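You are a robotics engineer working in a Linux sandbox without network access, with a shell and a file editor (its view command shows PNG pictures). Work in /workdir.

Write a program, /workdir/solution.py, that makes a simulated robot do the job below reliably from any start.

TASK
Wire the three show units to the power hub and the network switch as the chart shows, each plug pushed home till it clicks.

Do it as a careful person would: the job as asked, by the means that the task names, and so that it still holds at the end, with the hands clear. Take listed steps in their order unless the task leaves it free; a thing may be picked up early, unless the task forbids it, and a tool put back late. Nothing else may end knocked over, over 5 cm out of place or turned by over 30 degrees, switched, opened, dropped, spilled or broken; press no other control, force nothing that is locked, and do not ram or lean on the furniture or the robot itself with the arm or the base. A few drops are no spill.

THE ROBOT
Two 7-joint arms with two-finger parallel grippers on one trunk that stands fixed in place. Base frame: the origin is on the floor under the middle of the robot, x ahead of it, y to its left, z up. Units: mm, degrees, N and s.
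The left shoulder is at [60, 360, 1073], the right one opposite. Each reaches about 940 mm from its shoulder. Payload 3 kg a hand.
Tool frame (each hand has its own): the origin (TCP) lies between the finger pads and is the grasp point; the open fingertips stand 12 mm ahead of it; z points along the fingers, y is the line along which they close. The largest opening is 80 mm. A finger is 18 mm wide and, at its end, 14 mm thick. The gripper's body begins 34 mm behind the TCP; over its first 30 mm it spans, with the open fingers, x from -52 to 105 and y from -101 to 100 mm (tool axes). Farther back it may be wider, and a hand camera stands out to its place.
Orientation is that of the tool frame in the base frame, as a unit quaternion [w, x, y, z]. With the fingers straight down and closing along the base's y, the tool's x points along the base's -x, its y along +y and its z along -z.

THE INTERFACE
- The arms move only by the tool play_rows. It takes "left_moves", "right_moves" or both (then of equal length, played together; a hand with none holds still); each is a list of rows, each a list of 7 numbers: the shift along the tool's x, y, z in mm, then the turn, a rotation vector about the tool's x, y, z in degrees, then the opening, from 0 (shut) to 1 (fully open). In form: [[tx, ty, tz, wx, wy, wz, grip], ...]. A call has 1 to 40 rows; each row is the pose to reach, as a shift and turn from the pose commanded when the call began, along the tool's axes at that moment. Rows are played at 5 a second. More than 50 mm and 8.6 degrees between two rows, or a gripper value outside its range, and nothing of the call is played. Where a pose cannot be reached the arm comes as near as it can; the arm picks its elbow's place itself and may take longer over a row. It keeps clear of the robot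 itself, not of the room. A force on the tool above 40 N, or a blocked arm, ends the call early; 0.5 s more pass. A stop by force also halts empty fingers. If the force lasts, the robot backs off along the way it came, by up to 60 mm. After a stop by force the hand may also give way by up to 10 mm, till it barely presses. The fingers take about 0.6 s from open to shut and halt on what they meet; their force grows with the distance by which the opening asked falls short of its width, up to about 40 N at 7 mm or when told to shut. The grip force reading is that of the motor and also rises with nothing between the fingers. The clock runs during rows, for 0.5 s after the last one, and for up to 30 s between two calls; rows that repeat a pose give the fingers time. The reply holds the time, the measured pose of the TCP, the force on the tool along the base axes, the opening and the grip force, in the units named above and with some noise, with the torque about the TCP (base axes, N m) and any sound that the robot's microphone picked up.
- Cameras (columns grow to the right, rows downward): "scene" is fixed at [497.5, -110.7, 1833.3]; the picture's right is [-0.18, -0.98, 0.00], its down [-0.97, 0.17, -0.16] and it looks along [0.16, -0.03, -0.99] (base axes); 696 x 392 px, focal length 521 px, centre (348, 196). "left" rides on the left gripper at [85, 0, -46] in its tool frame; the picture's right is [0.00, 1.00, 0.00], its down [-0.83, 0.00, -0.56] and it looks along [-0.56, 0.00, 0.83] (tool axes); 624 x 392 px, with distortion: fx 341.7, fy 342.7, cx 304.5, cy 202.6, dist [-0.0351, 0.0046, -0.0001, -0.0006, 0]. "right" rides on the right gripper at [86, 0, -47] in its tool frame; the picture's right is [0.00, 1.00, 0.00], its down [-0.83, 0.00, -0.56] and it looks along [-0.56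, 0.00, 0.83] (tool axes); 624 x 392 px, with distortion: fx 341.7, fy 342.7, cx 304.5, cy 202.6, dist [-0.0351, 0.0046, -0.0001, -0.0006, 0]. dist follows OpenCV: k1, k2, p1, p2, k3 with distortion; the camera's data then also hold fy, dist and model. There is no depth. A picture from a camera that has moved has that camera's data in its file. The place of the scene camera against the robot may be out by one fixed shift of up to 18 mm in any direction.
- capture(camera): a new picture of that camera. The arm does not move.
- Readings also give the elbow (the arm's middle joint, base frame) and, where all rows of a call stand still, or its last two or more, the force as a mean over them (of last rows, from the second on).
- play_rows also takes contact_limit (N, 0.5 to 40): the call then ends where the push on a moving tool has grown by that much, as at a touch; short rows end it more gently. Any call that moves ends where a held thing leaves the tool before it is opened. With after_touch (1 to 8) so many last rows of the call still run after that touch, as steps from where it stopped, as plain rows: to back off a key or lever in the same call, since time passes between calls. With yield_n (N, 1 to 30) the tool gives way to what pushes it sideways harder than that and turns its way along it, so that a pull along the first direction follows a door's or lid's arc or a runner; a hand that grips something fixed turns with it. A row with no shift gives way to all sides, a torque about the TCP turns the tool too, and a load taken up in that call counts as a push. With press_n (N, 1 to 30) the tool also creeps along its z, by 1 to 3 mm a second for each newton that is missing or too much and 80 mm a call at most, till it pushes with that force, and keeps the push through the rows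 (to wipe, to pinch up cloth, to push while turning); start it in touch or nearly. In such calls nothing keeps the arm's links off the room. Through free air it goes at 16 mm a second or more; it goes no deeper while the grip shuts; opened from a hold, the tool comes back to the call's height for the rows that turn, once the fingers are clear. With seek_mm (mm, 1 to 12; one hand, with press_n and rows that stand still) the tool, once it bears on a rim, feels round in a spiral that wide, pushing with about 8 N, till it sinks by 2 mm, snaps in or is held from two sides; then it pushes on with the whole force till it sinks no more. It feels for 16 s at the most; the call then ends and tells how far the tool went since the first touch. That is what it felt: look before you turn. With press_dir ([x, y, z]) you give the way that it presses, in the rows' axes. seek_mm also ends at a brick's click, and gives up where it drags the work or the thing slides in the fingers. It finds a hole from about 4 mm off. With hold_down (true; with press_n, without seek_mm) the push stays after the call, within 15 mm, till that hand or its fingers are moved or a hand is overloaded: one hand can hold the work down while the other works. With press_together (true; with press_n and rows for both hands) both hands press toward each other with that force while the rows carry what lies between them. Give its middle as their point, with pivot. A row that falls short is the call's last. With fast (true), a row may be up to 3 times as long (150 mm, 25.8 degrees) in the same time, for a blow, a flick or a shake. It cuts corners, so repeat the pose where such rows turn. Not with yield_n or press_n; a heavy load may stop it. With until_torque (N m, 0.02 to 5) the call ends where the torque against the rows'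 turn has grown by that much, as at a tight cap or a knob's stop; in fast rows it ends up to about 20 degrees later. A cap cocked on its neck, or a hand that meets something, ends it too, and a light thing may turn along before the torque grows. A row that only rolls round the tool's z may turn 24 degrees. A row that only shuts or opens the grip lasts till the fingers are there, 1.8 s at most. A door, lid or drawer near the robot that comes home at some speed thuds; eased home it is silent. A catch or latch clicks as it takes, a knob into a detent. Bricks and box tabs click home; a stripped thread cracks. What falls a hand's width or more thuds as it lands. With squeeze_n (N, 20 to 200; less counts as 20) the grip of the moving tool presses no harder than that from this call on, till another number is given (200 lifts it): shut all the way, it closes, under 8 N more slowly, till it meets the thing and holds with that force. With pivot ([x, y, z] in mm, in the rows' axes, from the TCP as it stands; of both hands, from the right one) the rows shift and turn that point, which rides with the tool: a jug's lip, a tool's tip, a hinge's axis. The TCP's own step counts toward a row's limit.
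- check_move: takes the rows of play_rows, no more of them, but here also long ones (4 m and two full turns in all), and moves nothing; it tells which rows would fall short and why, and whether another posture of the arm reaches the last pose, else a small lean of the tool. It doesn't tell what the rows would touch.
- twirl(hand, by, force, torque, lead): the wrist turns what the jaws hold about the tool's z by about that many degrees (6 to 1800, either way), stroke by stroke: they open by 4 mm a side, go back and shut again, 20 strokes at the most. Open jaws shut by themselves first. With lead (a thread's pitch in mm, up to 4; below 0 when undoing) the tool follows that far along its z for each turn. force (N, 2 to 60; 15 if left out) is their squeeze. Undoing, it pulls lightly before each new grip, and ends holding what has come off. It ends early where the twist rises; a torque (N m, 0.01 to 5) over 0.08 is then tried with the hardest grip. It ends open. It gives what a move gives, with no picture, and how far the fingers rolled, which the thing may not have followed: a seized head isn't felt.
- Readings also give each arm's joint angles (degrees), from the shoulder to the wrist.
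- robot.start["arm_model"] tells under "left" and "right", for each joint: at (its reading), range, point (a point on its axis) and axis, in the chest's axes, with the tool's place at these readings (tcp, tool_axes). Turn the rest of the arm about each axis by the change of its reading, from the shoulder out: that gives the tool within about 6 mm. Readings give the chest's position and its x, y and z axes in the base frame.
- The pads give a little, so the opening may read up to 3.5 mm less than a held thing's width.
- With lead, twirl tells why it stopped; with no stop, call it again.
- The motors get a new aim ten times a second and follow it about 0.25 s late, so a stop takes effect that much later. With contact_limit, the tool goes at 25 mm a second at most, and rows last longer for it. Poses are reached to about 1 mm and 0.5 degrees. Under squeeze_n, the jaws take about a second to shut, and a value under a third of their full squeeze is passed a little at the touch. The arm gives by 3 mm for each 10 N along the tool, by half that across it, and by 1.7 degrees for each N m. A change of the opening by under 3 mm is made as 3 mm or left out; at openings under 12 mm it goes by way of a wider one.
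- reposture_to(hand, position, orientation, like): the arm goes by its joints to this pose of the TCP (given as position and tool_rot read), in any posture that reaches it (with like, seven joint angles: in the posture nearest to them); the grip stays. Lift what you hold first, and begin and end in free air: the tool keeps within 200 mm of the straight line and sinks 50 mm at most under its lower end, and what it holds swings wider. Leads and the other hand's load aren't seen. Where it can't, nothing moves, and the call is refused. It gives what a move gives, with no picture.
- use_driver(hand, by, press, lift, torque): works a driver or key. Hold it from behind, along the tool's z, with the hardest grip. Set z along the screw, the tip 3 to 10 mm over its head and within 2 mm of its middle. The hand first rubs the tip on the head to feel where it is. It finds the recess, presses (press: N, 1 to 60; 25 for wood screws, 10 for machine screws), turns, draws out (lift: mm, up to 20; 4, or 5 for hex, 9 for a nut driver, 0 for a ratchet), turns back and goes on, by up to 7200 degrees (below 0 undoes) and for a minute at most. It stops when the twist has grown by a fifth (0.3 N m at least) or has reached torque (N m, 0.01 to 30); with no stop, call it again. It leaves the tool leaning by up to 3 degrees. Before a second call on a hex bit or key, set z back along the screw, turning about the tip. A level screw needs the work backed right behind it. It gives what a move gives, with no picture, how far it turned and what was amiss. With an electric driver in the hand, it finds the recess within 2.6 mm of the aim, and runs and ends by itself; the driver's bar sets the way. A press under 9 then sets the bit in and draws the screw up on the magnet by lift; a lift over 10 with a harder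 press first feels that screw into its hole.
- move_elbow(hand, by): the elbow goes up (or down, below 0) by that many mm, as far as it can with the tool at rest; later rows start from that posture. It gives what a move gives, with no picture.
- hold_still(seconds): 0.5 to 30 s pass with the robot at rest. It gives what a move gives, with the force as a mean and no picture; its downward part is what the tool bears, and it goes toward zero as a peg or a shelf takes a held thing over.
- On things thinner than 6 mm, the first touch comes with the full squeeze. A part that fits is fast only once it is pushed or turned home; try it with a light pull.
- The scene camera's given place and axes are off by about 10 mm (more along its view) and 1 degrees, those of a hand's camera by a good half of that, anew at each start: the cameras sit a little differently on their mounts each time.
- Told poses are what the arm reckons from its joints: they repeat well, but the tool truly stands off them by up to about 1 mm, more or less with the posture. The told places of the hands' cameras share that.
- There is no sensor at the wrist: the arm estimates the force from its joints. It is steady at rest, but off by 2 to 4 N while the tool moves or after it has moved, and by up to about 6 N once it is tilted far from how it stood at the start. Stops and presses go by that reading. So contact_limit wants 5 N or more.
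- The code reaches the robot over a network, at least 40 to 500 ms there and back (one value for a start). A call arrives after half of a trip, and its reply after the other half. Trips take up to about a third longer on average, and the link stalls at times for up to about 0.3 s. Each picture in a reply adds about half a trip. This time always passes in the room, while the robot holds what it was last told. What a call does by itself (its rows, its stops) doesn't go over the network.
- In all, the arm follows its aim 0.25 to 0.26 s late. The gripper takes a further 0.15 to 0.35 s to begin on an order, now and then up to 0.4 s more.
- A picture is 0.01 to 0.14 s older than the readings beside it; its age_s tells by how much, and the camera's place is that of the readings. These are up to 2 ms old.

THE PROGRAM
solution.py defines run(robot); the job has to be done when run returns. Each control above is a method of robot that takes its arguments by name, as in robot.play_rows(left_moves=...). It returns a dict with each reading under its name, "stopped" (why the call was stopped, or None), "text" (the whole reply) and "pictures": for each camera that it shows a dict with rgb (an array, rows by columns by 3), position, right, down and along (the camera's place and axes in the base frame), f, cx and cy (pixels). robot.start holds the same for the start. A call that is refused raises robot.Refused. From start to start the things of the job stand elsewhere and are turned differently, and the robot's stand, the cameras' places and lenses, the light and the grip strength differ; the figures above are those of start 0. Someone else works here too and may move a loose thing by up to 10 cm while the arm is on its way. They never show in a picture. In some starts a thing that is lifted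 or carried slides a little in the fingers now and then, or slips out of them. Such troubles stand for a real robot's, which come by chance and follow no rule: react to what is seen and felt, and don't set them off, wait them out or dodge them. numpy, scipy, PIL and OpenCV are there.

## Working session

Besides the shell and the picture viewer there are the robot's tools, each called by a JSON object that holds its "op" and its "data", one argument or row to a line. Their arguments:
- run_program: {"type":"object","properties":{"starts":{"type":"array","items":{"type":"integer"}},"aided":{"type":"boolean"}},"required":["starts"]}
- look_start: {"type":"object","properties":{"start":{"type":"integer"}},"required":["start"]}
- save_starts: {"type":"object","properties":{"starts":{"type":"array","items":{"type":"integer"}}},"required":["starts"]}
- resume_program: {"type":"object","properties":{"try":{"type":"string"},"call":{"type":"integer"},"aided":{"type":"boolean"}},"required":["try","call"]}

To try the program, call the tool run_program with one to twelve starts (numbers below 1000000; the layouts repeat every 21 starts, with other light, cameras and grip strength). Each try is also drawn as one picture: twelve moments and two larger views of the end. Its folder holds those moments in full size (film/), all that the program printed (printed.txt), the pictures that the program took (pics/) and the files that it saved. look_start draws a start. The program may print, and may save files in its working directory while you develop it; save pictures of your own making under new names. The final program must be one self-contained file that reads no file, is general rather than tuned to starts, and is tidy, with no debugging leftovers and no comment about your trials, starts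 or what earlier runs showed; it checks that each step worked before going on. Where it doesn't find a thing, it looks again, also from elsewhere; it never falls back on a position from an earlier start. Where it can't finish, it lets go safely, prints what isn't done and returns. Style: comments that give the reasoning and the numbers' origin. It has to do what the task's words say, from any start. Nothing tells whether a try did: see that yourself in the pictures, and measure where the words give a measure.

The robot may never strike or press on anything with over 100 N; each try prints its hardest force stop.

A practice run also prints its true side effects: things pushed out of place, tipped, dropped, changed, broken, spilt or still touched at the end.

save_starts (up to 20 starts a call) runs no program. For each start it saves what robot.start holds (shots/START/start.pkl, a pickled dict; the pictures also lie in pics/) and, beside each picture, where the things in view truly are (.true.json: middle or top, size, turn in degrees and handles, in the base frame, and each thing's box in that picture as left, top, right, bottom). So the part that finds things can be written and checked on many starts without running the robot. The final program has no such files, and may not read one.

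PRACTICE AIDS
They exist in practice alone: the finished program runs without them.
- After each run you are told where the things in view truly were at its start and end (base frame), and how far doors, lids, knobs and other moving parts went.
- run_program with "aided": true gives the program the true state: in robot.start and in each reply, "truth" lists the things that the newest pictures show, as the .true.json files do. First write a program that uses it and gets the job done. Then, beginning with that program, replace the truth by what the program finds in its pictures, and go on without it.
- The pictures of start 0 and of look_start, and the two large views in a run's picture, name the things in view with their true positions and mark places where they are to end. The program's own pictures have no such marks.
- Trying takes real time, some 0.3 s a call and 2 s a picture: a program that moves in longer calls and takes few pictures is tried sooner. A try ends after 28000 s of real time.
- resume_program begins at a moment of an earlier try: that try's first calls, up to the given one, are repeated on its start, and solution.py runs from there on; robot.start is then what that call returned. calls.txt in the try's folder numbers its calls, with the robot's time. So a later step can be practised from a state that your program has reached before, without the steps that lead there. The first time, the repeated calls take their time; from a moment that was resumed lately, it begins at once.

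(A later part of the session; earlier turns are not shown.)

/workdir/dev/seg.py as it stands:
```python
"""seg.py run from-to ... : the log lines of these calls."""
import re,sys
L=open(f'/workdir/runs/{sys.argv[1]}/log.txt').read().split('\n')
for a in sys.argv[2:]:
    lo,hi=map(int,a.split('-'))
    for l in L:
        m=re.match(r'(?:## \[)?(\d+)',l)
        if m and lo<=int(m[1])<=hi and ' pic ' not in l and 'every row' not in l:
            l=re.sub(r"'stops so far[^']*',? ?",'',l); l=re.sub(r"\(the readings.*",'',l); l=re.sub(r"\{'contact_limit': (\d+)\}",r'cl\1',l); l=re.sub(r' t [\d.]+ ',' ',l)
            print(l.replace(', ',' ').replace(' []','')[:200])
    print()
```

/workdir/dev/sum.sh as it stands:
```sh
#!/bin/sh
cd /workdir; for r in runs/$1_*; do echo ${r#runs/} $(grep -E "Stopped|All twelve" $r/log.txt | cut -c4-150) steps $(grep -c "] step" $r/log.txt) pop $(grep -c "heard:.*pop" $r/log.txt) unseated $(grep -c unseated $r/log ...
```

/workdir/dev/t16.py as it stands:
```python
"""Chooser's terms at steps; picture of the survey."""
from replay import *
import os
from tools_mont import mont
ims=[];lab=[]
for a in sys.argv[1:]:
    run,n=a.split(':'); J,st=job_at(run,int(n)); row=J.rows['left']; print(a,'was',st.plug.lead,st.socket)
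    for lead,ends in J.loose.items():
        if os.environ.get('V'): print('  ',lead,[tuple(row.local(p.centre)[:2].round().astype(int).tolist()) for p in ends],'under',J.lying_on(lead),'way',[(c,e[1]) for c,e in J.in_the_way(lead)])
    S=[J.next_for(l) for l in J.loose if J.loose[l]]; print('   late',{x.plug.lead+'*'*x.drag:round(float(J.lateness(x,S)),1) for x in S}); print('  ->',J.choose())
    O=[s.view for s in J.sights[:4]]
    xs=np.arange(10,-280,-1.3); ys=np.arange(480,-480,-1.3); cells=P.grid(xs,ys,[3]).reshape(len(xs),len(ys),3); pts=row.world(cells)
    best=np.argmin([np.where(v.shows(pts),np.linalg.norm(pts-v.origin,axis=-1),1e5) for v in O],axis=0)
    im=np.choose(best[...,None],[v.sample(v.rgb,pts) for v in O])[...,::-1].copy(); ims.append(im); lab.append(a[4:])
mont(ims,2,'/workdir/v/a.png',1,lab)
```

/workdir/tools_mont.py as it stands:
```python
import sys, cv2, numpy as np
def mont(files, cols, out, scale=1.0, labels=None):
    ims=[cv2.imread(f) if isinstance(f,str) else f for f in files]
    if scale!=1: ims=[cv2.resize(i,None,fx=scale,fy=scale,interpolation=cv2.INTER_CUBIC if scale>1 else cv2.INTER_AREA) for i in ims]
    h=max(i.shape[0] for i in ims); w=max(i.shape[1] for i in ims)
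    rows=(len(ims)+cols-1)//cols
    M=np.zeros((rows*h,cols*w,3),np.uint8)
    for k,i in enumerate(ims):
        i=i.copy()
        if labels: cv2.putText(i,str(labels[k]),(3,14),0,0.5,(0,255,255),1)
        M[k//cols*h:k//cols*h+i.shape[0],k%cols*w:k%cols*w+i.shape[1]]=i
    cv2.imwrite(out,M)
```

{"op": "run_program", "data": {
  "starts": [178,175,155,158,159,160,161,163,164,165,166,172]
}}

```text
start 178: the program ran to its end; ended at 1016 s after 526 calls; force stops 0; side effects: none; picture: runs/019_start178/film.png
truly, at the start (base frame, mm): red power lead middle [748.0, 203.0, 743.0]; red power plug middle [740.0, 380.0, 745.0], turned 2.0 degrees; red power plug middle [755.0, 25.0, 745.0], turned -178.0 degrees; blue network lead middle [600.0, -157.0, 743.0]; blue network plug middle [621.0, -335.0, 746.0], turned -173.0 degrees; blue network plug middle [580.0, 21.0, 750.0], turned 7.0 degrees; white power lead middle [706.0, 198.0, 743.0]; white power plug middle [712.0, 12.0, 745.0], turned -178.0 degrees; white power plug middle [700.0, 384.0, 745.0], turned 2.0 degrees; yellow network lead middle [661.0, -9.0, 743.0]; yellow network plug middle [664.0, 249.0, 746.0], turned -1.0 degrees; yellow network plug middle [658.0, -266.0, 746.0], turned 179.0 degrees; black power lead middle [568.0, -47.0, 742.0]; black power plug middle [616.0, 245.0, 745.0], turned -6.0 degrees; black power plug middle [553.0, -339.0, 745.0], turned -172.0 degrees; green network lead middle [725.0, -265.0, 743.0]
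truly, at the end (base frame, mm): red power lead middle [704.0, 151.0, 760.0]; red power plug middle [788.0, 240.0, 774.0], turned -90.0 degrees; red power plug middle [788.0, 114.0, 774.0], turned -89.0 degrees; blue network lead middle [702.0, -294.0, 759.0]; blue network plug middle [790.0, -380.0, 775.0], turned -90.0 degrees; blue network plug middle [790.0, -214.0, 775.0], turned -90.0 degrees; white power lead middle [710.0, 95.0, 756.0]; white power plug middle [788.0, -26.0, 774.0], turned -91.0 degrees; white power plug middle [788.0, 200.0, 774.0], turned -90.0 degrees; yellow network lead middle [695.0, -117.0, 757.0]; yellow network plug middle [789.0, 66.0, 775.0], turned -90.0 degrees; yellow network plug middle [790.0, -300.0, 775.0], turned -90.0 degrees; black power lead middle [689.0, 57.0, 753.0]; black power plug middle [788.0, 280.0, 774.0], turned -90.0 degrees; black power plug middle [788.0, -166.0, 774.0], turned -90.0 degrees; green network lead middle [704.0, -206.0, 758.0]

start 175: the program ran to its end; ended at 1508 s after 811 calls; force stops 0; side effects: none; picture: runs/019_start175/film.png
truly, at the start (base frame, mm): red power lead middle [758.0, 311.0, 743.0]; red power plug middle [760.0, 489.0, 745.0], turned 0.0 degrees; red power plug middle [757.0, 133.0, 745.0], turned 180.0 degrees; blue network lead middle [681.0, -180.0, 743.0]; blue network plug middle [682.0, -359.0, 746.0], turned -180.0 degrees; blue network plug middle [681.0, 0.0, 746.0], turned 0.0 degrees; white power lead middle [676.0, 281.0, 743.0]; white power plug middle [690.0, 96.0, 745.0], turned -176.0 degrees; white power plug middle [662.0, 466.0, 745.0], turned 4.0 degrees; yellow network lead middle [658.0, -3.0, 743.0]; yellow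 network plug middle [653.0, 254.0, 746.0], turned 5.0 degrees; yellow network plug middle [647.0, -260.0, 746.0], turned 177.0 degrees; black power lead middle [625.0, 153.0, 742.0]; black power plug middle [623.0, 449.0, 745.0], turned 1.0 degrees; black power plug middle [628.0, -143.0, 745.0], turned -179.0 degrees; green network lead middle [790.0, -253.0, 745.0]
truly, at the end (base frame, mm): red power lead middle [697.0, 283.0, 757.0]; red power plug middle [788.0, 340.0, 774.0], turned -90.0 degrees; red power plug middle [788.0, 214.0, 774.0], turned -90.0 degrees; blue network lead middle [702.0, -194.0, 758.0]; blue network plug middle [790.0, -280.0, 775.0], turned -90.0 degrees; blue network plug middle [790.0, -114.0, 775.0], turned -90.0 degrees; white power lead middle [708.0, 189.0, 760.0]; white power plug middle [788.0, 74.0, 774.0], turned -90.0 degrees; white power plug middle [788.0, 300.0, 774.0], turned -90.0 degrees; yellow network lead middle [697.0, -23.0, 757.0]; yellow network plug middle [789.0, 166.0, 774.0], turned -90.0 degrees; yellow network plug middle [790.0, -200.0, 775.0], turned -90.0 degrees; black power lead middle [689.0, 160.0, 754.0]; black power plug middle [788.0, 380.0, 774.0], turned -90.0 degrees; black power plug middle [788.0, -66.0, 774.0], turned -90.0 degrees; green network lead middle [618.0, -181.0, 750.0]

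start 155: the program ran to its end; ended at 916 s after 423 calls; force stops 0; side effects: none; picture: runs/019_start155/film.png
truly, at the start (base frame, mm): red power lead middle [776.0, 271.0, 743.0]; red power plug middle [821.0, 443.0, 745.0], turned -14.0 degrees; red power plug middle [735.0, 98.0, 745.0], turned 166.0 degrees; blue network lead middle [674.0, -189.0, 743.0]; blue network plug middle [655.0, -367.0, 746.0], turned 178.0 degrees; blue network plug middle [691.0, -10.0, 746.0], turned -1.0 degrees; white power lead middle [662.0, 238.0, 743.0]; white power plug middle [674.0, 53.0, 745.0], turned -176.0 degrees; white power plug middle [650.0, 423.0, 745.0], turned 4.0 degrees; yellow network lead middle [570.0, 45.0, 744.0]; yellow network plug middle [554.0, 300.0, 746.0], turned 0.0 degrees; yellow network plug middle [553.0, -206.0, 746.0], turned 163.0 degrees; black power lead middle [620.0, 9.0, 742.0]; black power plug middle [623.0, 303.0, 745.0], turned 10.0 degrees; black power plug middle [620.0, -286.0, 745.0], turned 180.0 degrees; green network lead middle [655.0, -157.0, 745.0]
truly, at the end (base frame, mm): red power lead middle [704.0, 202.0, 761.0]; red power plug middle [788.0, 290.0, 774.0], turned -90.0 degrees; red power plug middle [788.0, 164.0, 774.0], turned -89.0 degrees; blue network lead middle [705.0, -236.0, 759.0]; blue network plug middle [790.0, -330.0, 775.0], turned -90.0 degrees; blue network plug middle [790.0, -164.0, 775.0], turned -90.0 degrees; white power lead middle [710.0, 145.0, 757.0]; white power plug middle [788.0, 24.0, 774.0], turned -91.0 degrees; white power plug middle [788.0, 250.0, 774.0], turned -90.0 degrees; yellow network lead middle [695.0, -70.0, 755.0]; yellow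 network plug middle [790.0, 116.0, 775.0], turned -90.0 degrees; yellow network plug middle [790.0, -250.0, 775.0], turned -90.0 degrees; black power lead middle [689.0, 107.0, 753.0]; black power plug middle [788.0, 330.0, 774.0], turned -90.0 degrees; black power plug middle [788.0, -116.0, 773.0], turned -91.0 degrees; green network lead middle [706.0, -155.0, 761.0]

start 158: the program ran to its end; ended at 993 s after 425 calls; force stops 0; side effects: none; picture: runs/019_start158/film.png
truly, at the start (base frame, mm): red power lead middle [764.0, 319.0, 743.0]; red power plug middle [795.0, 494.0, 745.0], turned -10.0 degrees; red power plug middle [733.0, 144.0, 745.0], turned 170.0 degrees; blue network lead middle [605.0, -151.0, 743.0]; blue network plug middle [612.0, -331.0, 746.0], turned -178.0 degrees; blue network plug middle [600.0, 28.0, 746.0], turned 2.0 degrees; white power lead middle [640.0, 267.0, 743.0]; white power plug middle [581.0, 92.0, 745.0], turned 154.0 degrees; white power plug middle [674.0, 449.0, 745.0], turned -7.0 degrees; yellow network lead middle [664.0, -12.0, 743.0]; yellow network plug middle [659.0, 245.0, 746.0], turned 1.0 degrees; yellow network plug middle [669.0, -270.0, 746.0], turned -179.0 degrees; black power lead middle [611.0, 182.0, 742.0]; black power plug middle [626.0, 475.0, 745.0], turned -6.0 degrees; black power plug middle [641.0, -111.0, 745.0], turned -167.0 degrees; green network lead middle [729.0, -166.0, 743.0]
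truly, at the end (base frame, mm): red power lead middle [697.0, 281.0, 756.0]; red power plug middle [788.0, 340.0, 774.0], turned -90.0 degrees; red power plug middle [788.0, 214.0, 774.0], turned -90.0 degrees; blue network lead middle [701.0, -194.0, 763.0]; blue network plug middle [790.0, -280.0, 775.0], turned -90.0 degrees; blue network plug middle [790.0, -114.0, 775.0], turned -90.0 degrees; white power lead middle [707.0, 189.0, 761.0]; white power plug middle [788.0, 74.0, 774.0], turned -90.0 degrees; white power plug middle [788.0, 300.0, 774.0], turned -89.0 degrees; yellow network lead middle [695.0, -17.0, 755.0]; yellow network plug middle [790.0, 166.0, 775.0], turned -90.0 degrees; yellow network plug middle [790.0, -200.0, 775.0], turned -90.0 degrees; black power lead middle [689.0, 157.0, 755.0]; black power plug middle [788.0, 380.0, 774.0], turned -90.0 degrees; black power plug middle [788.0, -66.0, 774.0], turned -91.0 degrees; green network lead middle [704.0, -106.0, 757.0]

start 159: the program ran to its end; ended at 961 s after 475 calls; force stops 2, the hardest at 40 N; side effects: none; picture: runs/019_start159/film.png
truly, at the start (base frame, mm): red power lead middle [772.0, 146.0, 743.0]; red power plug middle [767.0, 324.0, 745.0], turned 2.0 degrees; red power plug middle [777.0, -32.0, 745.0], turned -178.0 degrees; blue network lead middle [583.0, -213.0, 743.0]; blue network plug middle [606.0, -391.0, 746.0], turned -173.0 degrees; blue network plug middle [560.0, -35.0, 746.0], turned 7.0 degrees; white power lead middle [692.0, 177.0, 743.0]; white power plug middle [689.0, -9.0, 745.0], turned 179.0 degrees; white power plug middle [694.0, 363.0, 745.0], turned -1.0 degrees; yellow network lead middle [639.0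, -142.0, 743.0]; yellow network plug middle [612.0, 114.0, 746.0], turned 4.0 degrees; yellow network plug middle [674.0, -397.0, 746.0], turned -172.0 degrees; black power lead middle [601.0, -19.0, 742.0]; black power plug middle [593.0, 276.0, 745.0], turned 2.0 degrees; black power plug middle [612.0, -315.0, 745.0], turned -178.0 degrees; green network lead middle [697.0, -319.0, 743.0]
truly, at the end (base frame, mm): red power lead middle [699.0, 126.0, 758.0]; red power plug middle [788.0, 190.0, 774.0], turned -90.0 degrees; red power plug middle [788.0, 64.0, 774.0], turned -85.0 degrees; blue network lead middle [701.0, -344.0, 762.0]; blue network plug middle [790.0, -430.0, 775.0], turned -90.0 degrees; blue network plug middle [790.0, -264.0, 775.0], turned -90.0 degrees; white power lead middle [707.0, 40.0, 761.0]; white power plug middle [788.0, -76.0, 773.0], turned -91.0 degrees; white power plug middle [788.0, 150.0, 774.0], turned -90.0 degrees; yellow network lead middle [695.0, -166.0, 756.0]; yellow network plug middle [790.0, 16.0, 775.0], turned -90.0 degrees; yellow network plug middle [790.0, -350.0, 775.0], turned -90.0 degrees; black power lead middle [687.0, 8.0, 756.0]; black power plug middle [788.0, 230.0, 774.0], turned -90.0 degrees; black power plug middle [788.0, -216.0, 773.0], turned -90.0 degrees; green network lead middle [704.0, -256.0, 757.0]

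start 160: the program ran to its end; ended at 954 s after 470 calls; force stops 0; side effects: none; picture: runs/019_start160/film.png
truly, at the start (base frame, mm): red power lead middle [763.0, 291.0, 743.0]; red power plug middle [768.0, 469.0, 745.0], turned -2.0 degrees; red power plug middle [757.0, 114.0, 745.0], turned 178.0 degrees; blue network lead middle [590.0, -83.0, 744.0]; blue network plug middle [585.0, -262.0, 746.0], turned 178.0 degrees; blue network plug middle [601.0, 96.0, 747.0], turned -6.0 degrees; white power lead middle [694.0, 311.0, 743.0]; white power plug middle [703.0, 126.0, 745.0], turned -177.0 degrees; white power plug middle [685.0, 497.0, 745.0], turned 3.0 degrees; yellow network lead middle [701.0, -17.0, 743.0]; yellow network plug middle [674.0, 235.0, 746.0], turned -2.0 degrees; yellow network plug middle [759.0, -266.0, 746.0], turned -170.0 degrees; black power lead middle [601.0, -17.0, 742.0]; black power plug middle [572.0, 278.0, 745.0], turned 6.0 degrees; black power plug middle [629.0, -311.0, 745.0], turned -174.0 degrees; green network lead middle [691.0, -156.0, 744.0]
truly, at the end (base frame, mm): red power lead middle [705.0, 251.0, 758.0]; red power plug middle [788.0, 340.0, 774.0], turned -90.0 degrees; red power plug middle [788.0, 214.0, 774.0], turned -90.0 degrees; blue network lead middle [701.0, -194.0, 761.0]; blue network plug middle [789.0, -280.0, 775.0], turned -90.0 degrees; blue network plug middle [790.0, -114.0, 775.0], turned -90.0 degrees; white power lead middle [710.0, 195.0, 756.0]; white power plug middle [788.0, 74.0, 774.0], turned -90.0 degrees; white power plug middle [788.0, 300.0, 774.0], turned -90.0 degrees; yellow network lead middle [695.0, -17.0, 755.0]; yellow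 network plug middle [790.0, 166.0, 775.0], turned -90.0 degrees; yellow network plug middle [789.0, -200.0, 775.0], turned -91.0 degrees; black power lead middle [688.0, 158.0, 753.0]; black power plug middle [788.0, 380.0, 774.0], turned -90.0 degrees; black power plug middle [788.0, -66.0, 774.0], turned -90.0 degrees; green network lead middle [704.0, -109.0, 758.0]

start 161: the program ran to its end; ended at 963 s after 502 calls; force stops 0; side effects: none; picture: runs/019_start161/film.png
truly, at the start (base frame, mm): red power lead middle [730.0, 256.0, 743.0]; red power plug middle [728.0, 434.0, 745.0], turned 1.0 degrees; red power plug middle [732.0, 79.0, 745.0], turned -179.0 degrees; blue network lead middle [690.0, -256.0, 743.0]; blue network plug middle [685.0, -435.0, 746.0], turned 178.0 degrees; blue network plug middle [695.0, -77.0, 746.0], turned -2.0 degrees; white power lead middle [684.0, 219.0, 743.0]; white power plug middle [674.0, 34.0, 745.0], turned 177.0 degrees; white power plug middle [694.0, 405.0, 745.0], turned -3.0 degrees; yellow network lead middle [654.0, -90.0, 743.0]; yellow network plug middle [664.0, 167.0, 746.0], turned -2.0 degrees; yellow network plug middle [643.0, -347.0, 746.0], turned 178.0 degrees; black power lead middle [600.0, 30.0, 742.0]; black power plug middle [629.0, 324.0, 745.0], turned -6.0 degrees; black power plug middle [571.0, -265.0, 745.0], turned 174.0 degrees; green network lead middle [744.0, -264.0, 743.0]
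truly, at the end (base frame, mm): red power lead middle [705.0, 201.0, 758.0]; red power plug middle [788.0, 290.0, 774.0], turned -90.0 degrees; red power plug middle [788.0, 164.0, 774.0], turned -89.0 degrees; blue network lead middle [702.0, -244.0, 759.0]; blue network plug middle [790.0, -330.0, 775.0], turned -90.0 degrees; blue network plug middle [789.0, -164.0, 775.0], turned -90.0 degrees; white power lead middle [710.0, 145.0, 756.0]; white power plug middle [788.0, 24.0, 774.0], turned -90.0 degrees; white power plug middle [788.0, 250.0, 773.0], turned -90.0 degrees; yellow network lead middle [695.0, -66.0, 757.0]; yellow network plug middle [790.0, 116.0, 775.0], turned -90.0 degrees; yellow network plug middle [789.0, -250.0, 775.0], turned -90.0 degrees; black power lead middle [690.0, 106.0, 752.0]; black power plug middle [788.0, 330.0, 774.0], turned -90.0 degrees; black power plug middle [788.0, -116.0, 774.0], turned -90.0 degrees; green network lead middle [704.0, -156.0, 757.0]

start 163: the program ran to its end; ended at 854 s after 448 calls; force stops 0; side effects: none; picture: runs/019_start163/film.png
truly, at the start (base frame, mm): red power lead middle [761.0, 303.0, 743.0]; red power plug middle [792.0, 478.0, 745.0], turned -10.0 degrees; red power plug middle [730.0, 128.0, 745.0], turned 170.0 degrees; blue network lead middle [665.0, -152.0, 743.0]; blue network plug middle [625.0, -327.0, 746.0], turned 168.0 degrees; blue network plug middle [695.0, 25.0, 746.0], turned -6.0 degrees; white power lead middle [631.0, 169.0, 743.0]; white power plug middle [602.0, -14.0, 745.0], turned 171.0 degrees; white power plug middle [660.0, 352.0, 745.0], turned -9.0 degrees; yellow network lead middle [656.0, -7.0, 744.0];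 yellow network plug middle [664.0, 249.0, 746.0], turned -7.0 degrees; yellow network plug middle [673.0, -264.0, 747.0], turned -173.0 degrees; black power lead middle [597.0, 114.0, 742.0]; black power plug middle [577.0, 409.0, 745.0], turned 4.0 degrees; black power plug middle [619.0, -181.0, 745.0], turned -176.0 degrees; green network lead middle [757.0, -200.0, 743.0]
truly, at the end (base frame, mm): red power lead middle [697.0, 282.0, 756.0]; red power plug middle [788.0, 340.0, 774.0], turned -90.0 degrees; red power plug middle [788.0, 214.0, 774.0], turned -89.0 degrees; blue network lead middle [702.0, -193.0, 759.0]; blue network plug middle [790.0, -280.0, 775.0], turned -90.0 degrees; blue network plug middle [790.0, -114.0, 775.0], turned -90.0 degrees; white power lead middle [708.0, 182.0, 760.0]; white power plug middle [788.0, 74.0, 774.0], turned -90.0 degrees; white power plug middle [788.0, 300.0, 774.0], turned -88.0 degrees; yellow network lead middle [701.0, -8.0, 757.0]; yellow network plug middle [789.0, 166.0, 775.0], turned -90.0 degrees; yellow network plug middle [790.0, -200.0, 775.0], turned -90.0 degrees; black power lead middle [700.0, 155.0, 761.0]; black power plug middle [788.0, 380.0, 774.0], turned -90.0 degrees; black power plug middle [788.0, -66.0, 774.0], turned -90.0 degrees; green network lead middle [704.0, -105.0, 756.0]

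start 164: the program ran to its end; ended at 945 s after 470 calls; force stops 0; side effects: none; picture: runs/019_start164/film.png
truly, at the start (base frame, mm): red power lead middle [728.0, 298.0, 743.0]; red power plug middle [740.0, 475.0, 745.0], turned -1.0 degrees; red power plug middle [700.0, 123.0, 745.0], turned 166.0 degrees; blue network lead middle [773.0, -253.0, 743.0]; blue network plug middle [777.0, -432.0, 746.0], turned -177.0 degrees; blue network plug middle [785.0, -74.0, 746.0], turned -8.0 degrees; white power lead middle [630.0, 236.0, 743.0]; white power plug middle [607.0, 51.0, 745.0], turned 173.0 degrees; white power plug middle [654.0, 420.0, 745.0], turned -7.0 degrees; yellow network lead middle [766.0, 92.0, 744.0]; yellow network plug middle [792.0, 348.0, 747.0], turned -5.0 degrees; yellow network plug middle [756.0, -165.0, 748.0], turned -177.0 degrees; black power lead middle [656.0, 150.0, 742.0]; black power plug middle [696.0, 443.0, 745.0], turned -8.0 degrees; black power plug middle [616.0, -143.0, 745.0], turned 172.0 degrees; green network lead middle [666.0, -226.0, 743.0]
truly, at the end (base frame, mm): red power lead middle [697.0, 231.0, 757.0]; red power plug middle [788.0, 290.0, 774.0], turned -90.0 degrees; red power plug middle [788.0, 164.0, 774.0], turned -90.0 degrees; blue network lead middle [702.0, -244.0, 758.0]; blue network plug middle [790.0, -330.0, 775.0], turned -90.0 degrees; blue network plug middle [789.0, -164.0, 775.0], turned -90.0 degrees; white power lead middle [706.0, 139.0, 761.0]; white power plug middle [788.0, 24.0, 774.0], turned -90.0 degrees; white power plug middle [788.0, 250.0, 774.0], turned -90.0 degrees; yellow network lead middle [695.0, -67.0, 756.0]; yellow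 network plug middle [789.0, 116.0, 775.0], turned -89.0 degrees; yellow network plug middle [789.0, -250.0, 775.0], turned -90.0 degrees; black power lead middle [690.0, 105.0, 754.0]; black power plug middle [788.0, 330.0, 774.0], turned -90.0 degrees; black power plug middle [788.0, -116.0, 774.0], turned -90.0 degrees; green network lead middle [703.0, -156.0, 759.0]

start 165: the program ran to its end; ended at 1186 s after 675 calls; force stops 1, the hardest at 40 N; side effects: wr blue lead a on the floor; wr blue lead b on the floor; picture: runs/019_start165/film.png
truly, at the start (base frame, mm): red power lead middle [758.0, 185.0, 743.0]; red power plug middle [758.0, 363.0, 745.0], turned 0.0 degrees; red power plug middle [758.0, 8.0, 745.0], turned -180.0 degrees; blue network lead middle [617.0, -268.0, 746.0]; blue network plug middle [579.0, -439.0, 747.0], turned 111.0 degrees; blue network plug middle [712.0, -120.0, 747.0], turned 46.0 degrees; white power lead middle [693.0, 144.0, 743.0]; white power plug middle [707.0, -41.0, 745.0], turned -176.0 degrees; white power plug middle [679.0, 330.0, 745.0], turned 4.0 degrees; yellow network lead middle [641.0, -159.0, 743.0]; yellow network plug middle [667.0, 96.0, 746.0], turned -5.0 degrees; yellow network plug middle [637.0, -416.0, 746.0], turned -176.0 degrees; black power lead middle [610.0, -15.0, 742.0]; black power plug middle [638.0, 279.0, 745.0], turned -6.0 degrees; black power plug middle [581.0, -309.0, 745.0], turned 173.0 degrees; green network lead middle [742.0, -338.0, 743.0]
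truly, at the end (base frame, mm): red power lead middle [705.0, 101.0, 762.0]; red power plug middle [788.0, 190.0, 774.0], turned -90.0 degrees; red power plug middle [788.0, 64.0, 774.0], turned -89.0 degrees; blue network lead middle [425.0, -666.0, 6.0]; white power lead middle [709.0, 43.0, 759.0]; white power plug middle [788.0, -76.0, 774.0], turned -90.0 degrees; white power plug middle [788.0, 150.0, 774.0], turned -88.0 degrees; yellow network lead middle [695.0, -167.0, 755.0]; yellow network plug middle [790.0, 16.0, 775.0], turned -90.0 degrees; yellow network plug middle [790.0, -350.0, 775.0], turned -90.0 degrees; black power lead middle [688.0, 6.0, 754.0]; black power plug middle [788.0, 230.0, 774.0], turned -89.0 degrees; black power plug middle [788.0, -216.0, 774.0], turned -90.0 degrees; green network lead middle [704.0, -256.0, 757.0]; green network plug middle [790.0, -124.0, 775.0], turned -90.0 degrees; green network plug middle [789.0, -390.0, 775.0], turned -90.0 degrees

start 166: the program ran to its end; ended at 869 s after 401 calls; force stops 0; side effects: none; picture: runs/019_start166/film.png
truly, at the start (base frame, mm): red power lead middle [741.0, 255.0, 743.0]; red power plug middle [749.0, 433.0, 745.0], turned -2.0 degrees; red power plug middle [734.0, 78.0, 745.0], turned 178.0 degrees; blue network lead middle [669.0, -182.0, 745.0]; blue network plug middle [647.0, -360.0, 746.0], turned 176.0 degrees; blue network plug middle [713.0, -9.0, 747.0], turned -18.0 degrees; white power lead middle [610.0, 204.0, 743.0]; white power plug middle [571.0, 22.0, 745.0], turned 168.0 degrees; white power plug middle [650.0, 385.0, 745.0], turned -11.0 degrees; yellow network lead middle [676.0, -153.0, 743.0]; yellow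 network plug middle [673.0, 103.0, 746.0], turned -6.0 degrees; yellow network plug middle [681.0, -409.0, 746.0], turned -179.0 degrees; black power lead middle [610.0, 16.0, 743.0]; black power plug middle [594.0, 308.0, 745.0], turned 19.0 degrees; black power plug middle [593.0, -279.0, 745.0], turned 177.0 degrees; green network lead middle [759.0, -211.0, 743.0]
truly, at the end (base frame, mm): red power lead middle [697.0, 231.0, 757.0]; red power plug middle [788.0, 290.0, 774.0], turned -90.0 degrees; red power plug middle [788.0, 164.0, 774.0], turned -90.0 degrees; blue network lead middle [702.0, -244.0, 759.0]; blue network plug middle [790.0, -330.0, 775.0], turned -90.0 degrees; blue network plug middle [790.0, -164.0, 775.0], turned -90.0 degrees; white power lead middle [707.0, 139.0, 762.0]; white power plug middle [788.0, 24.0, 774.0], turned -90.0 degrees; white power plug middle [788.0, 250.0, 774.0], turned -90.0 degrees; yellow network lead middle [695.0, -67.0, 756.0]; yellow network plug middle [790.0, 116.0, 775.0], turned -90.0 degrees; yellow network plug middle [790.0, -250.0, 775.0], turned -90.0 degrees; black power lead middle [688.0, 108.0, 755.0]; black power plug middle [788.0, 330.0, 774.0], turned -90.0 degrees; black power plug middle [788.0, -116.0, 774.0], turned -90.0 degrees; green network lead middle [704.0, -156.0, 757.0]

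start 172: the program ran to its end; ended at 1128 s after 581 calls; force stops 1, the hardest at 40 N; side effects: none; picture: runs/019_start172/film.png
truly, at the start (base frame, mm): red power lead middle [693.0, 144.0, 744.0]; red power plug middle [627.0, 310.0, 746.0], turned 22.0 degrees; red power plug middle [753.0, -23.0, 745.0], turned -159.0 degrees; blue network lead middle [682.0, -369.0, 743.0]; blue network plug middle [666.0, -548.0, 746.0], turned 176.0 degrees; blue network plug middle [697.0, -191.0, 746.0], turned -5.0 degrees; white power lead middle [624.0, 142.0, 744.0]; white power plug middle [576.0, -37.0, 746.0], turned 166.0 degrees; white power plug middle [668.0, 323.0, 745.0], turned -10.0 degrees; yellow network lead middle [616.0, -75.0, 743.0]; yellow network plug middle [576.0, 180.0, 746.0], turned 8.0 degrees; yellow network plug middle [654.0, -329.0, 746.0], turned -171.0 degrees; black power lead middle [654.0, -149.0, 744.0]; black power plug middle [593.0, 140.0, 745.0], turned 22.0 degrees; black power plug middle [686.0, -443.0, 746.0], turned -176.0 degrees; green network lead middle [758.0, -332.0, 743.0]
truly, at the end (base frame, mm): red power lead middle [698.0, 140.0, 756.0]; red power plug middle [788.0, 190.0, 774.0], turned -90.0 degrees; red power plug middle [787.0, 64.0, 773.0], turned -84.0 degrees; blue network lead middle [703.0, -336.0, 758.0]; blue network plug middle [789.0, -430.0, 775.0], turned -91.0 degrees; blue network plug middle [789.0, -262.0, 775.0], turned -96.0 degrees; white power lead middle [708.0, 39.0, 758.0]; white power plug middle [788.0, -76.0, 774.0], turned -91.0 degrees; white power plug middle [788.0, 150.0, 774.0], turned -89.0 degrees; yellow network lead middle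 [695.0, -166.0, 757.0]; yellow network plug middle [789.0, 16.0, 775.0], turned -90.0 degrees; yellow network plug middle [790.0, -350.0, 775.0], turned -90.0 degrees; black power lead middle [761.0, -43.0, 775.0]; black power plug middle [786.0, 226.0, 773.0], turned -79.0 degrees; black power plug middle [788.0, -216.0, 773.0], turned -88.0 degrees; green network lead middle [735.0, -249.0, 771.0]
```

```bash
cd /workdir && cp -r src src_019; dev/sum.sh 019; python3 dev/steps.py 019_start165 019_start175 019_start172 | cut -c1-185
```

```text
019_start155 [416 t=905] All twelve plugs clicked and were seen home. steps 13 pop 0 unseated 0 thud 0 lost 0
019_start158 [418 t=981] All twelve plugs clicked and were seen home. steps 13 pop 0 unseated 0 thud 0 lost 0
019_start159 [468 t=950] All twelve plugs clicked and were seen home. steps 15 pop 0 unseated 0 thud 0 lost 0
019_start160 [463 t=943] All twelve plugs clicked and were seen home. steps 15 pop 0 unseated 0 thud 0 lost 0
019_start161 [495 t=953] All twelve plugs clicked and were seen home. steps 16 pop 0 unseated 0 thud 0 lost 0
019_start163 [441 t=845] All twelve plugs clicked and were seen home. steps 14 pop 0 unseated 0 thud 0 lost 0
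019_start164 [463 t=936] All twelve plugs clicked and were seen home. steps 15 pop 0 unseated 0 thud 0 lost 0
019_start165 [668 t=1176] Stopped: the remaining plugs are not in sight. Not plugged in: miner network, switch 3 steps 22 pop 0 unseated 0 thud 1 lost 1
019_start166 [394 t=858] All twelve plugs clicked and were seen home. steps 12 pop 0 unseated 0 thud 0 lost 0
019_start172 [574 t=1118] All twelve plugs clicked and were seen home. steps 19 pop 0 unseated 0 thud 0 lost 0
019_start175 [804 t=1497] Stopped: the remaining plugs are not in sight. Not plugged in: node network steps 25 pop 0 unseated 0 thud 0 lost 0
019_start178 [519 t=1007] All twelve plugs clicked and were seen home. steps 17 pop 0 unseated 0 thud 0 lost 0
== 019_start165
  43 R blue[578 -438 745] h-93 m0.26 -> switch 3 | z747.2 t-0.0 r-89 m0.80 | p10 r-0 w11.5 q5.0 move c10.0 gap12.0 turn_over
  68 R green[750 -130 745] h86 m0.53 -> node network | z746.0 t-0.7 r3 m0.76 | p9 r-14 w14.0 q-0.3 D c2.8 gap0.0
  88 R green[736 -544 745] h-89 m0.52 -> switch 2 DRAG | z745.7 t-0.8 r2 m0.77 | p9 r-0 w14.0 q4.5 D c0.0 gap13.2 draw_out SNAP
 113 R green[686 -153 745] h23 m0.32 -> node network | z748.2 t-2.9 r-79 m0.75 | p7 r4 w11.5 q3.6 move c10.2 gap0.0 FORCE:pick
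 133 R green[682 -134 745] h47 m0.61 -> node network | z747.0 t-5.1 r3 m0.72 | p5 r8 w14.0 q3.3 D c0.6 gap13.2 LOST:pick
 154 R green[676 -140 745] h49 m0.66 -> node network | z750.6 t-1.2 r20 m0.75 | p10 r-0 w4.4 q5.0 move c11.2 gap3.6 lay_down
 182 R blue[709 -167 745] h37 m0.69 -> miner network ASIDE | z746.6 t-2.7 r3 m0.81 | p7 r-0 w14.0 q5.0 D c0.0 gap13.2 lay_down
 212 R blue[662 -447 745] h-36 m0.75 -> switch 3 DRAG | z747.8 t-11.0 r2 m0.82 | p-1 r0 w14.0 q5.0 D c0.0 gap13.0 draw_out lay_down thud
 243 R green[648 -189 745] h49 m0.72 -> node network | z746.3 t-2.8 r3 m0.77 | p1 r8 w14.0 q3.2 D c0.7 gap13.2 SNAP
 273 L yellow[669 98 745] h83 m0.61 -> server network ASIDE | z745.0 t-1.0 r2 m0.68 | p15 r0 w14.0 q3.7 D c0.2 gap13.2 lay_down
 303 L red[757 362 745] h89 m0.81 -> hub 12 V DRAG | z744.3 t0.4 r0 m0.86 | p10 r-0 w10.2 q3.6 D c0.0 gap8.9 draw_out SNAP
 334 L red[664 18 745] h-42 m0.82 -> server power | z745.1 t-3.4 r0 m0.85 | p7 r0 w10.2 q5.0 D c0.0 gap9.1 touch:push_home SNAP
 364 R white[707 -39 745] h-85 m0.83 -> node power | z746.0 t0.9 r0 m0.54 | p5 r8 w10.2 q2.6 D c1.2 gap8.6 SNAP
 394 L white[652 221 745] h91 m0.75 -> hub 19 V | z745.7 t0.6 r0 m0.45 | p5 r8 w10.2 q3.2 D c0.7 gap8.6 SNAP
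 424 L yellow[593 194 745] h97 m0.49 -> server network | z744.7 t-1.2 r1 m0.64 | p15 r0 w14.0 q3.5 D c0.6 gap13.2 SNAP
 454 R yellow[643 -383 745] h-83 m0.67 -> switch 1 | z745.9 t-1.5 r2 m0.68 | p9 r-0 w14.0 q4.9 D c0.0 gap13.2 SNAP
 484 R black[556 -302 745] h-110 m0.80 -> miner power | z745.7 t1.3 r0 m0.68 | p11 r-0 w10.2 q4.0 D c0.3 gap8.9 touch:push_home SNAP
 514 L black[639 292 745] h82 m0.69 -> hub 5 V | z745.5 t1.5 r0 m0.81 | p11 r0 w10.2 q4.5 D c0.0 gap8.9 touch:push_home SNAP
 544 None
 578 None
 612 None
 646 None
[668 t=1176] Stopped: the remaining plugs are not in sight. Not plugged in: miner network, switch 3
[675 t=1186] END real 1265 cpu 140
== 019_start175
  43 R blue[682 -1 745] h88 m0.64 -> miner network ASIDE | z745.8 t-1.1 r2 m0.83 | p3 r4 w14.0 q2.3 D c1.0 gap13.1 lay_down
  67 R green[816 -459 745] h-79 m0.56 -> switch 2 DRAG | z745.6 t-1.1 r1 m0.78 | p9 r-0 w14.0 q4.3 D c0.0 gap13.1 draw_out nosnap SNAP
  99 L green[684 -65 745] h9 m0.30 -> node network | z747.1 t-3.2 r-90 m0.78 | p7 r0 w11.5 q4.0 move c10.3 gap12.2 turn_over
 131 L green[666 -38 745] h19 m0.41 -> node network | z752.3 t0.2 r-72 m0.79 | p10 r4 w11.5 q5.0 move c10.2 gap12.2 turn_over
 171 L green[645 -48 745] h22 m0.40 -> node network | z748.5 t-2.5 r-73 m0.75 | p7 r4 w11.5 q4.4 move c10.2 gap12.2 turn_over
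 203 L green[650 -59 745] h15 m0.38 -> node network | z750.2 t2.0 r-77 m0.75 | p12 r-0 w11.5 q4.3 move c10.0 gap12.2 turn_over
 235 L green[641 -65 745] h26 m0.36 -> node network | z748.7 t-3.7 r-65 m0.80 | p6 r11 w11.5 q4.8 move c10.4 gap12.2 turn_over
 279 L yellow[653 251 745] h94 m0.62 -> server network ASIDE | z744.7 t-1.2 r2 m0.69 | p9 r-0 w14.0 q4.0 D c0.0 gap13.1 lay_down
 309 L red[759 487 745] h89 m0.82 -> hub 12 V DRAG | z745.1 t0.0 r0 m0.87 | p10 r0 w10.2 q4.2 D c0.0 gap8.9 draw_out SNAP
 340 L red[696 178 745] h-5 m0.74 -> server power | z746.3 t-6.1 r0 m0.84 | p-2 r-0 w10.2 q3.0 D c0.5 gap8.7 SNAP
 370 L white[661 466 745] h94 m0.87 -> hub 19 V | z745.2 t-0.9 r0 m0.63 | p9 r0 w10.2 q4.5 D c0.0 gap8.9 SNAP
 400 L white[697 49 745] h-61 m0.89 -> node power | z745.9 t0.1 r0 m0.63 | p10 r-0 w10.2 q5.0 D c0.0 gap8.9 SNAP
 430 R yellow[650 -223 745] h-86 m0.55 -> switch 1 ASIDE | z745.8 t-0.4 r1 m0.54 | p-16 r0 w14.0 q-0.3 move c13.5 gap12.7 lay_down
 460 R blue[600 6 745] h113 m0.78 -> miner network | z746.4 t-3.8 r-1 m0.82 | p0 r-8 w14.0 q3.4 D c0.6 gap13.1 SNAP
 490 R blue[687 -381 745] h-70 m0.79 -> switch 3 | z746.0 t-0.7 r3 m0.85 | p9 r-0 w14.0 q4.7 D c0.0 gap13.1 SNAP
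 520 L black[623 440 745] h90 m0.55 -> hub 5 V | z745.4 t1.0 r0 m0.79 | p11 r0 w10.2 q4.3 D c0.0 gap8.9 nosnap SNAP
 551 R black[628 -129 745] h-88 m0.52 -> miner power | z746.2 t2.4 r0 m0.62 | p6 r-8 w10.2 q1.5 D c1.8 gap8.9 SNAP
 581 L yellow[597 258 745] h96 m0.75 -> server network | z745.2 t-1.4 r2 m0.69 | p9 r-0 w14.0 q4.6 D c0.0 gap13.1 nosnap SNAP
 612 R yellow[608 -254 745] h-89 m0.62 -> switch 1 | z746.0 t-0.8 r-1 m0.70 | p9 r-0 w14.0 q4.7 D c0.0 gap13.1 SNAP
 642 None
 676 R green[814 -193 745] h125 m0.14 -> node network cinf | None
 695 None
 729 R green[787 -242 745] h106 m0.11 -> node network cinf | None
 748 None
 782 None
[804 t=1497] Stopped: the remaining plugs are not in sight. Not plugged in: node network
[811 t=1507] END real 1585 cpu 176
== 019_start172
  43 L red[626 309 744] h112 m0.81 -> hub 12 V DRAG | z744.4 t-2.4 r0 m0.87 | p8 r-0 w10.2 q4.5 D c0.2 gap9.2 draw_out SNAP
  67 L red[622 28 744] h5 m0.71 -> server power | z747.3 t-14.3 r0 m0.84 | p-4 r0 w10.2 q4.4 D c0.0 gap8.9 nosnap nosnap lay_down
  96 L red[640 7 744] h-29 m0.76 -> server power | z745.7 t-6.2 r0 m0.82 | p4 r-4 w10.2 q3.5 D c0.3 gap9.2 SNAP
 120 R blue[697 -190 744] h84 m0.70 -> miner network ASIDE | z746.5 t-1.7 r-0 m0.83 | p8 r-0 w14.0 q5.0 D c0.0 gap13.2 lay_down
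 143 R green[736 -124 744] h95 m0.53 -> node network | z746.3 t-0.6 r5 m0.77 | p15 r-11 w14.0 q-0.2 D c2.9 FORCE:touch_down
 162 R green[735 -124 744] h94 m0.51 -> node network | z746.6 t-0.8 r4 m0.77 | p15 r0 w0.0 q0.0 rake c0.2 rake
 185 R green[690 -134 744] h112 m0.54 -> node network | z746.4 t-1.5 r-1 m0.78 | p9 r-4 w14.0 q3.6 D c0.2 gap13.2 SNAP
 215 R green[734 -445 744] h-62 m0.67 -> switch 2 | z745.9 t-2.1 r-0 m0.77 | p8 r14 w14.0 q-0.9 move c13.3 gap13.2 lay_down
 245 R green[642 -416 744] h-76 m0.66 -> switch 2 | z746.2 t-1.2 r-1 m0.79 | p9 r-0 w14.0 q4.8 D c0.0 gap13.2 SNAP
 275 L black[596 142 744] h107 m0.67 -> hub 5 V | z744.7 t-1.1 r0 m0.37 | p3 r0 w10.2 q1.0 D c3.2 gap8.9 SNAP
 299 R black[709 -295 744] h-58 m0.33 -> miner power | z746.8 t-2.3 r0 m0.61 | p8 r8 w10.2 q0.9 move c12.0 gap8.9 lay_down
 322 R black[606 -259 744] h-104 m0.70 -> miner power | z747.3 t-2.9 r0 m0.68 | p7 r-0 w10.2 q5.0 D c0.0 gap8.9 SNAP
 346 R white[576 -33 744] h-105 m0.76 -> node power | z747.7 t-2.3 r0 m0.52 | p8 r-0 w10.2 q5.0 D c2.8 gap8.9 SNAP
 370 L white[640 213 744] h87 m0.82 -> hub 19 V | z745.1 t-0.2 r0 m0.68 | p10 r0 w10.2 q4.8 D c0.0 gap9.2 SNAP
 393 R yellow[653 -327 744] h-80 m0.59 -> switch 1 ASIDE | z746.1 t-1.4 r-2 m0.72 | p9 r0 w14.0 q4.8 D c0.0 gap13.2 lay_down
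 416 R blue[699 -389 744] h-108 m0.66 -> switch 3 | z746.6 t-2.0 r2 m0.72 | p2 r11 w14.0 q2.3 D c1.3 gap13.2 SNAP
 440 R blue[652 -126 744] h117 m0.71 -> miner network | z747.9 t-0.6 r7 m0.82 | p3 r0 w14.0 q2.9 D c0.6 gap13.2 SNAP
 464 L yellow[578 178 744] h101 m0.59 -> server network | z744.6 t-1.5 r0 m0.69 | p9 r0 w14.0 q4.6 D c1.0 gap13.2 SNAP
 487 R yellow[613 -390 744] h-92 m0.61 -> switch 1 | z746.7 t-1.0 r0 m0.70 | p9 r-0 w14.0 q5.0 D c0.0 gap13.2 SNAP press_again nosnap nosnap nosnap nosnap nosnap
[574 t=1118] All twelve plugs clicked and were seen home.
[581 t=1127] END real 1652 cpu 107
```

```bash
cd /workdir && python3 dev/seg.py 019_start175 105-165 | grep -v "check\|look_closely\|picture_table" | cut -c1-150; cd dev;  python3 t16.py 019_start175:67 019_start175:99 019_start175:131 019_start175:171 019_start175:235 019_start175:279 019_start175:430 019_start175:460 019_start175:490 019_start175:520 | grep late
```

```text
## [106 t=234] measured green[682.5 -65.4 747.1] h10 t-3.2 r-90 m0.78
## [107 t=234] grasp left [685.5 -64.9 754.8] h10 p7 r0 w11.5 q4.0 move c10.3
108 touch_down left  [681.1 -65.9 794.5] F [0.2 -0.5 0.4] gap 18.2 
109 touch_down left  [682.7 -65.7 776.2] F [-0.3 -1.3 0.0] gap 18.2 
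110 touch_down left cl8 [685.8 -64.6 755.0] F [0.1 -1.0 0.5] gap 18.2 
111 pick left  [685.8 -64.7 755.1] F [0.3 -0.4 0.3] gap 12.2 
112 pick left cl16 [657.1 -69.8 824.6] F [0.1 -0.7 0.8] gap 12.2 
123 turn_over left cl18 [612.5 -196.0 832.6] F [2.7 -0.3 3.7] gap 12.2 
124 turn_over left  [612.5 -195.9 832.7] F [2.7 -0.3 3.9] gap 50.2 
125 turn_over left  [581.5 -199.2 886.4] F [-1.0 0.6 1.2] gap 50.2 
## [131 t=273] step left green[666.0 -38.3 745.4] h19 t0.0 r0 m0.41 -> node network c0.0
132 park right  [597.8 -376.1 946.8] F [0.2 0.7 0.0] gap 79.4 
## [138 t=288] measured green[659.5 -39.4 752.3] h22 t0.2 r-72 m0.79
## [139 t=288] grasp left [655.7 -41.4 759.2] h21 p10 r4 w11.5 q5.0 move c10.2
140 touch_down left  [650.3 -47.3 797.4] F [-0.3 -0.5 -0.1] gap 21.5 
141 touch_down left  [652.7 -43.9 781.1] F [0.8 -0.3 0.8] gap 21.5 
142 touch_down left cl8 [655.7 -41.3 759.1] F [-0.2 -1.3 1.2] gap 21.5 
143 pick left  [655.7 -41.3 759.2] F [-0.2 -1.2 1.2] gap 12.2 
144 pick left cl16 [628.9 -55.1 824.7] F [-0.2 -0.5 -0.3] gap 12.2 
156 turn_over left cl18 [605.7 -192.6 833.1] F [1.9 -1.3 1.6] gap 12.2 
157 turn_over left cl18 [606.8 -192.1 832.6] F [0.7 -1.2 1.6] gap 12.2 
158 turn_over left  [606.7 -192.1 832.6] F [0.8 -1.4 1.7] gap 50.2 
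159 turn_over left  [575.3 -199.9 887.2] F [-1.7 -0.3 0.1] gap 50.2 

   late {'yellow': 44.8, 'green*': 0.3, 'blue': 9.5, 'red*': 14.1, 'white': 21.3, 'black': 61.6}
   late {'yellow': 55.5, 'green': -21.2, 'blue': 18.2, 'red*': 14.2, 'white': 21.3, 'black': 46.0}
   late {'yellow': 55.3, 'green': -19.1, 'blue': 17.4, 'red*': 14.1, 'white': 21.4, 'black': 45.3}
   late {'yellow': 63.5, 'green': -18.5, 'blue': 17.9, 'red*': 14.2, 'white': 21.3, 'black': 45.6}
   late {'yellow': 61.3, 'green': -18.4, 'blue': 17.6, 'red*': 14.0, 'white': 21.3, 'black': 53.1}
   late {'yellow': 53.0, 'green': 21.3, 'blue': 17.9, 'red*': 14.2, 'white': 21.4, 'black': 45.5}
   late {'yellow': 29.2, 'blue': 20.2, 'black': 21.0}
   late {'yellow': 31.7, 'green': 21.3, 'blue': 18.0, 'black': 21.4}
   late {'yellow': 23.7, 'green': 21.3, 'blue': -13.9, 'black': 13.6}
   late {'yellow': 23.7, 'black': 13.5}
```

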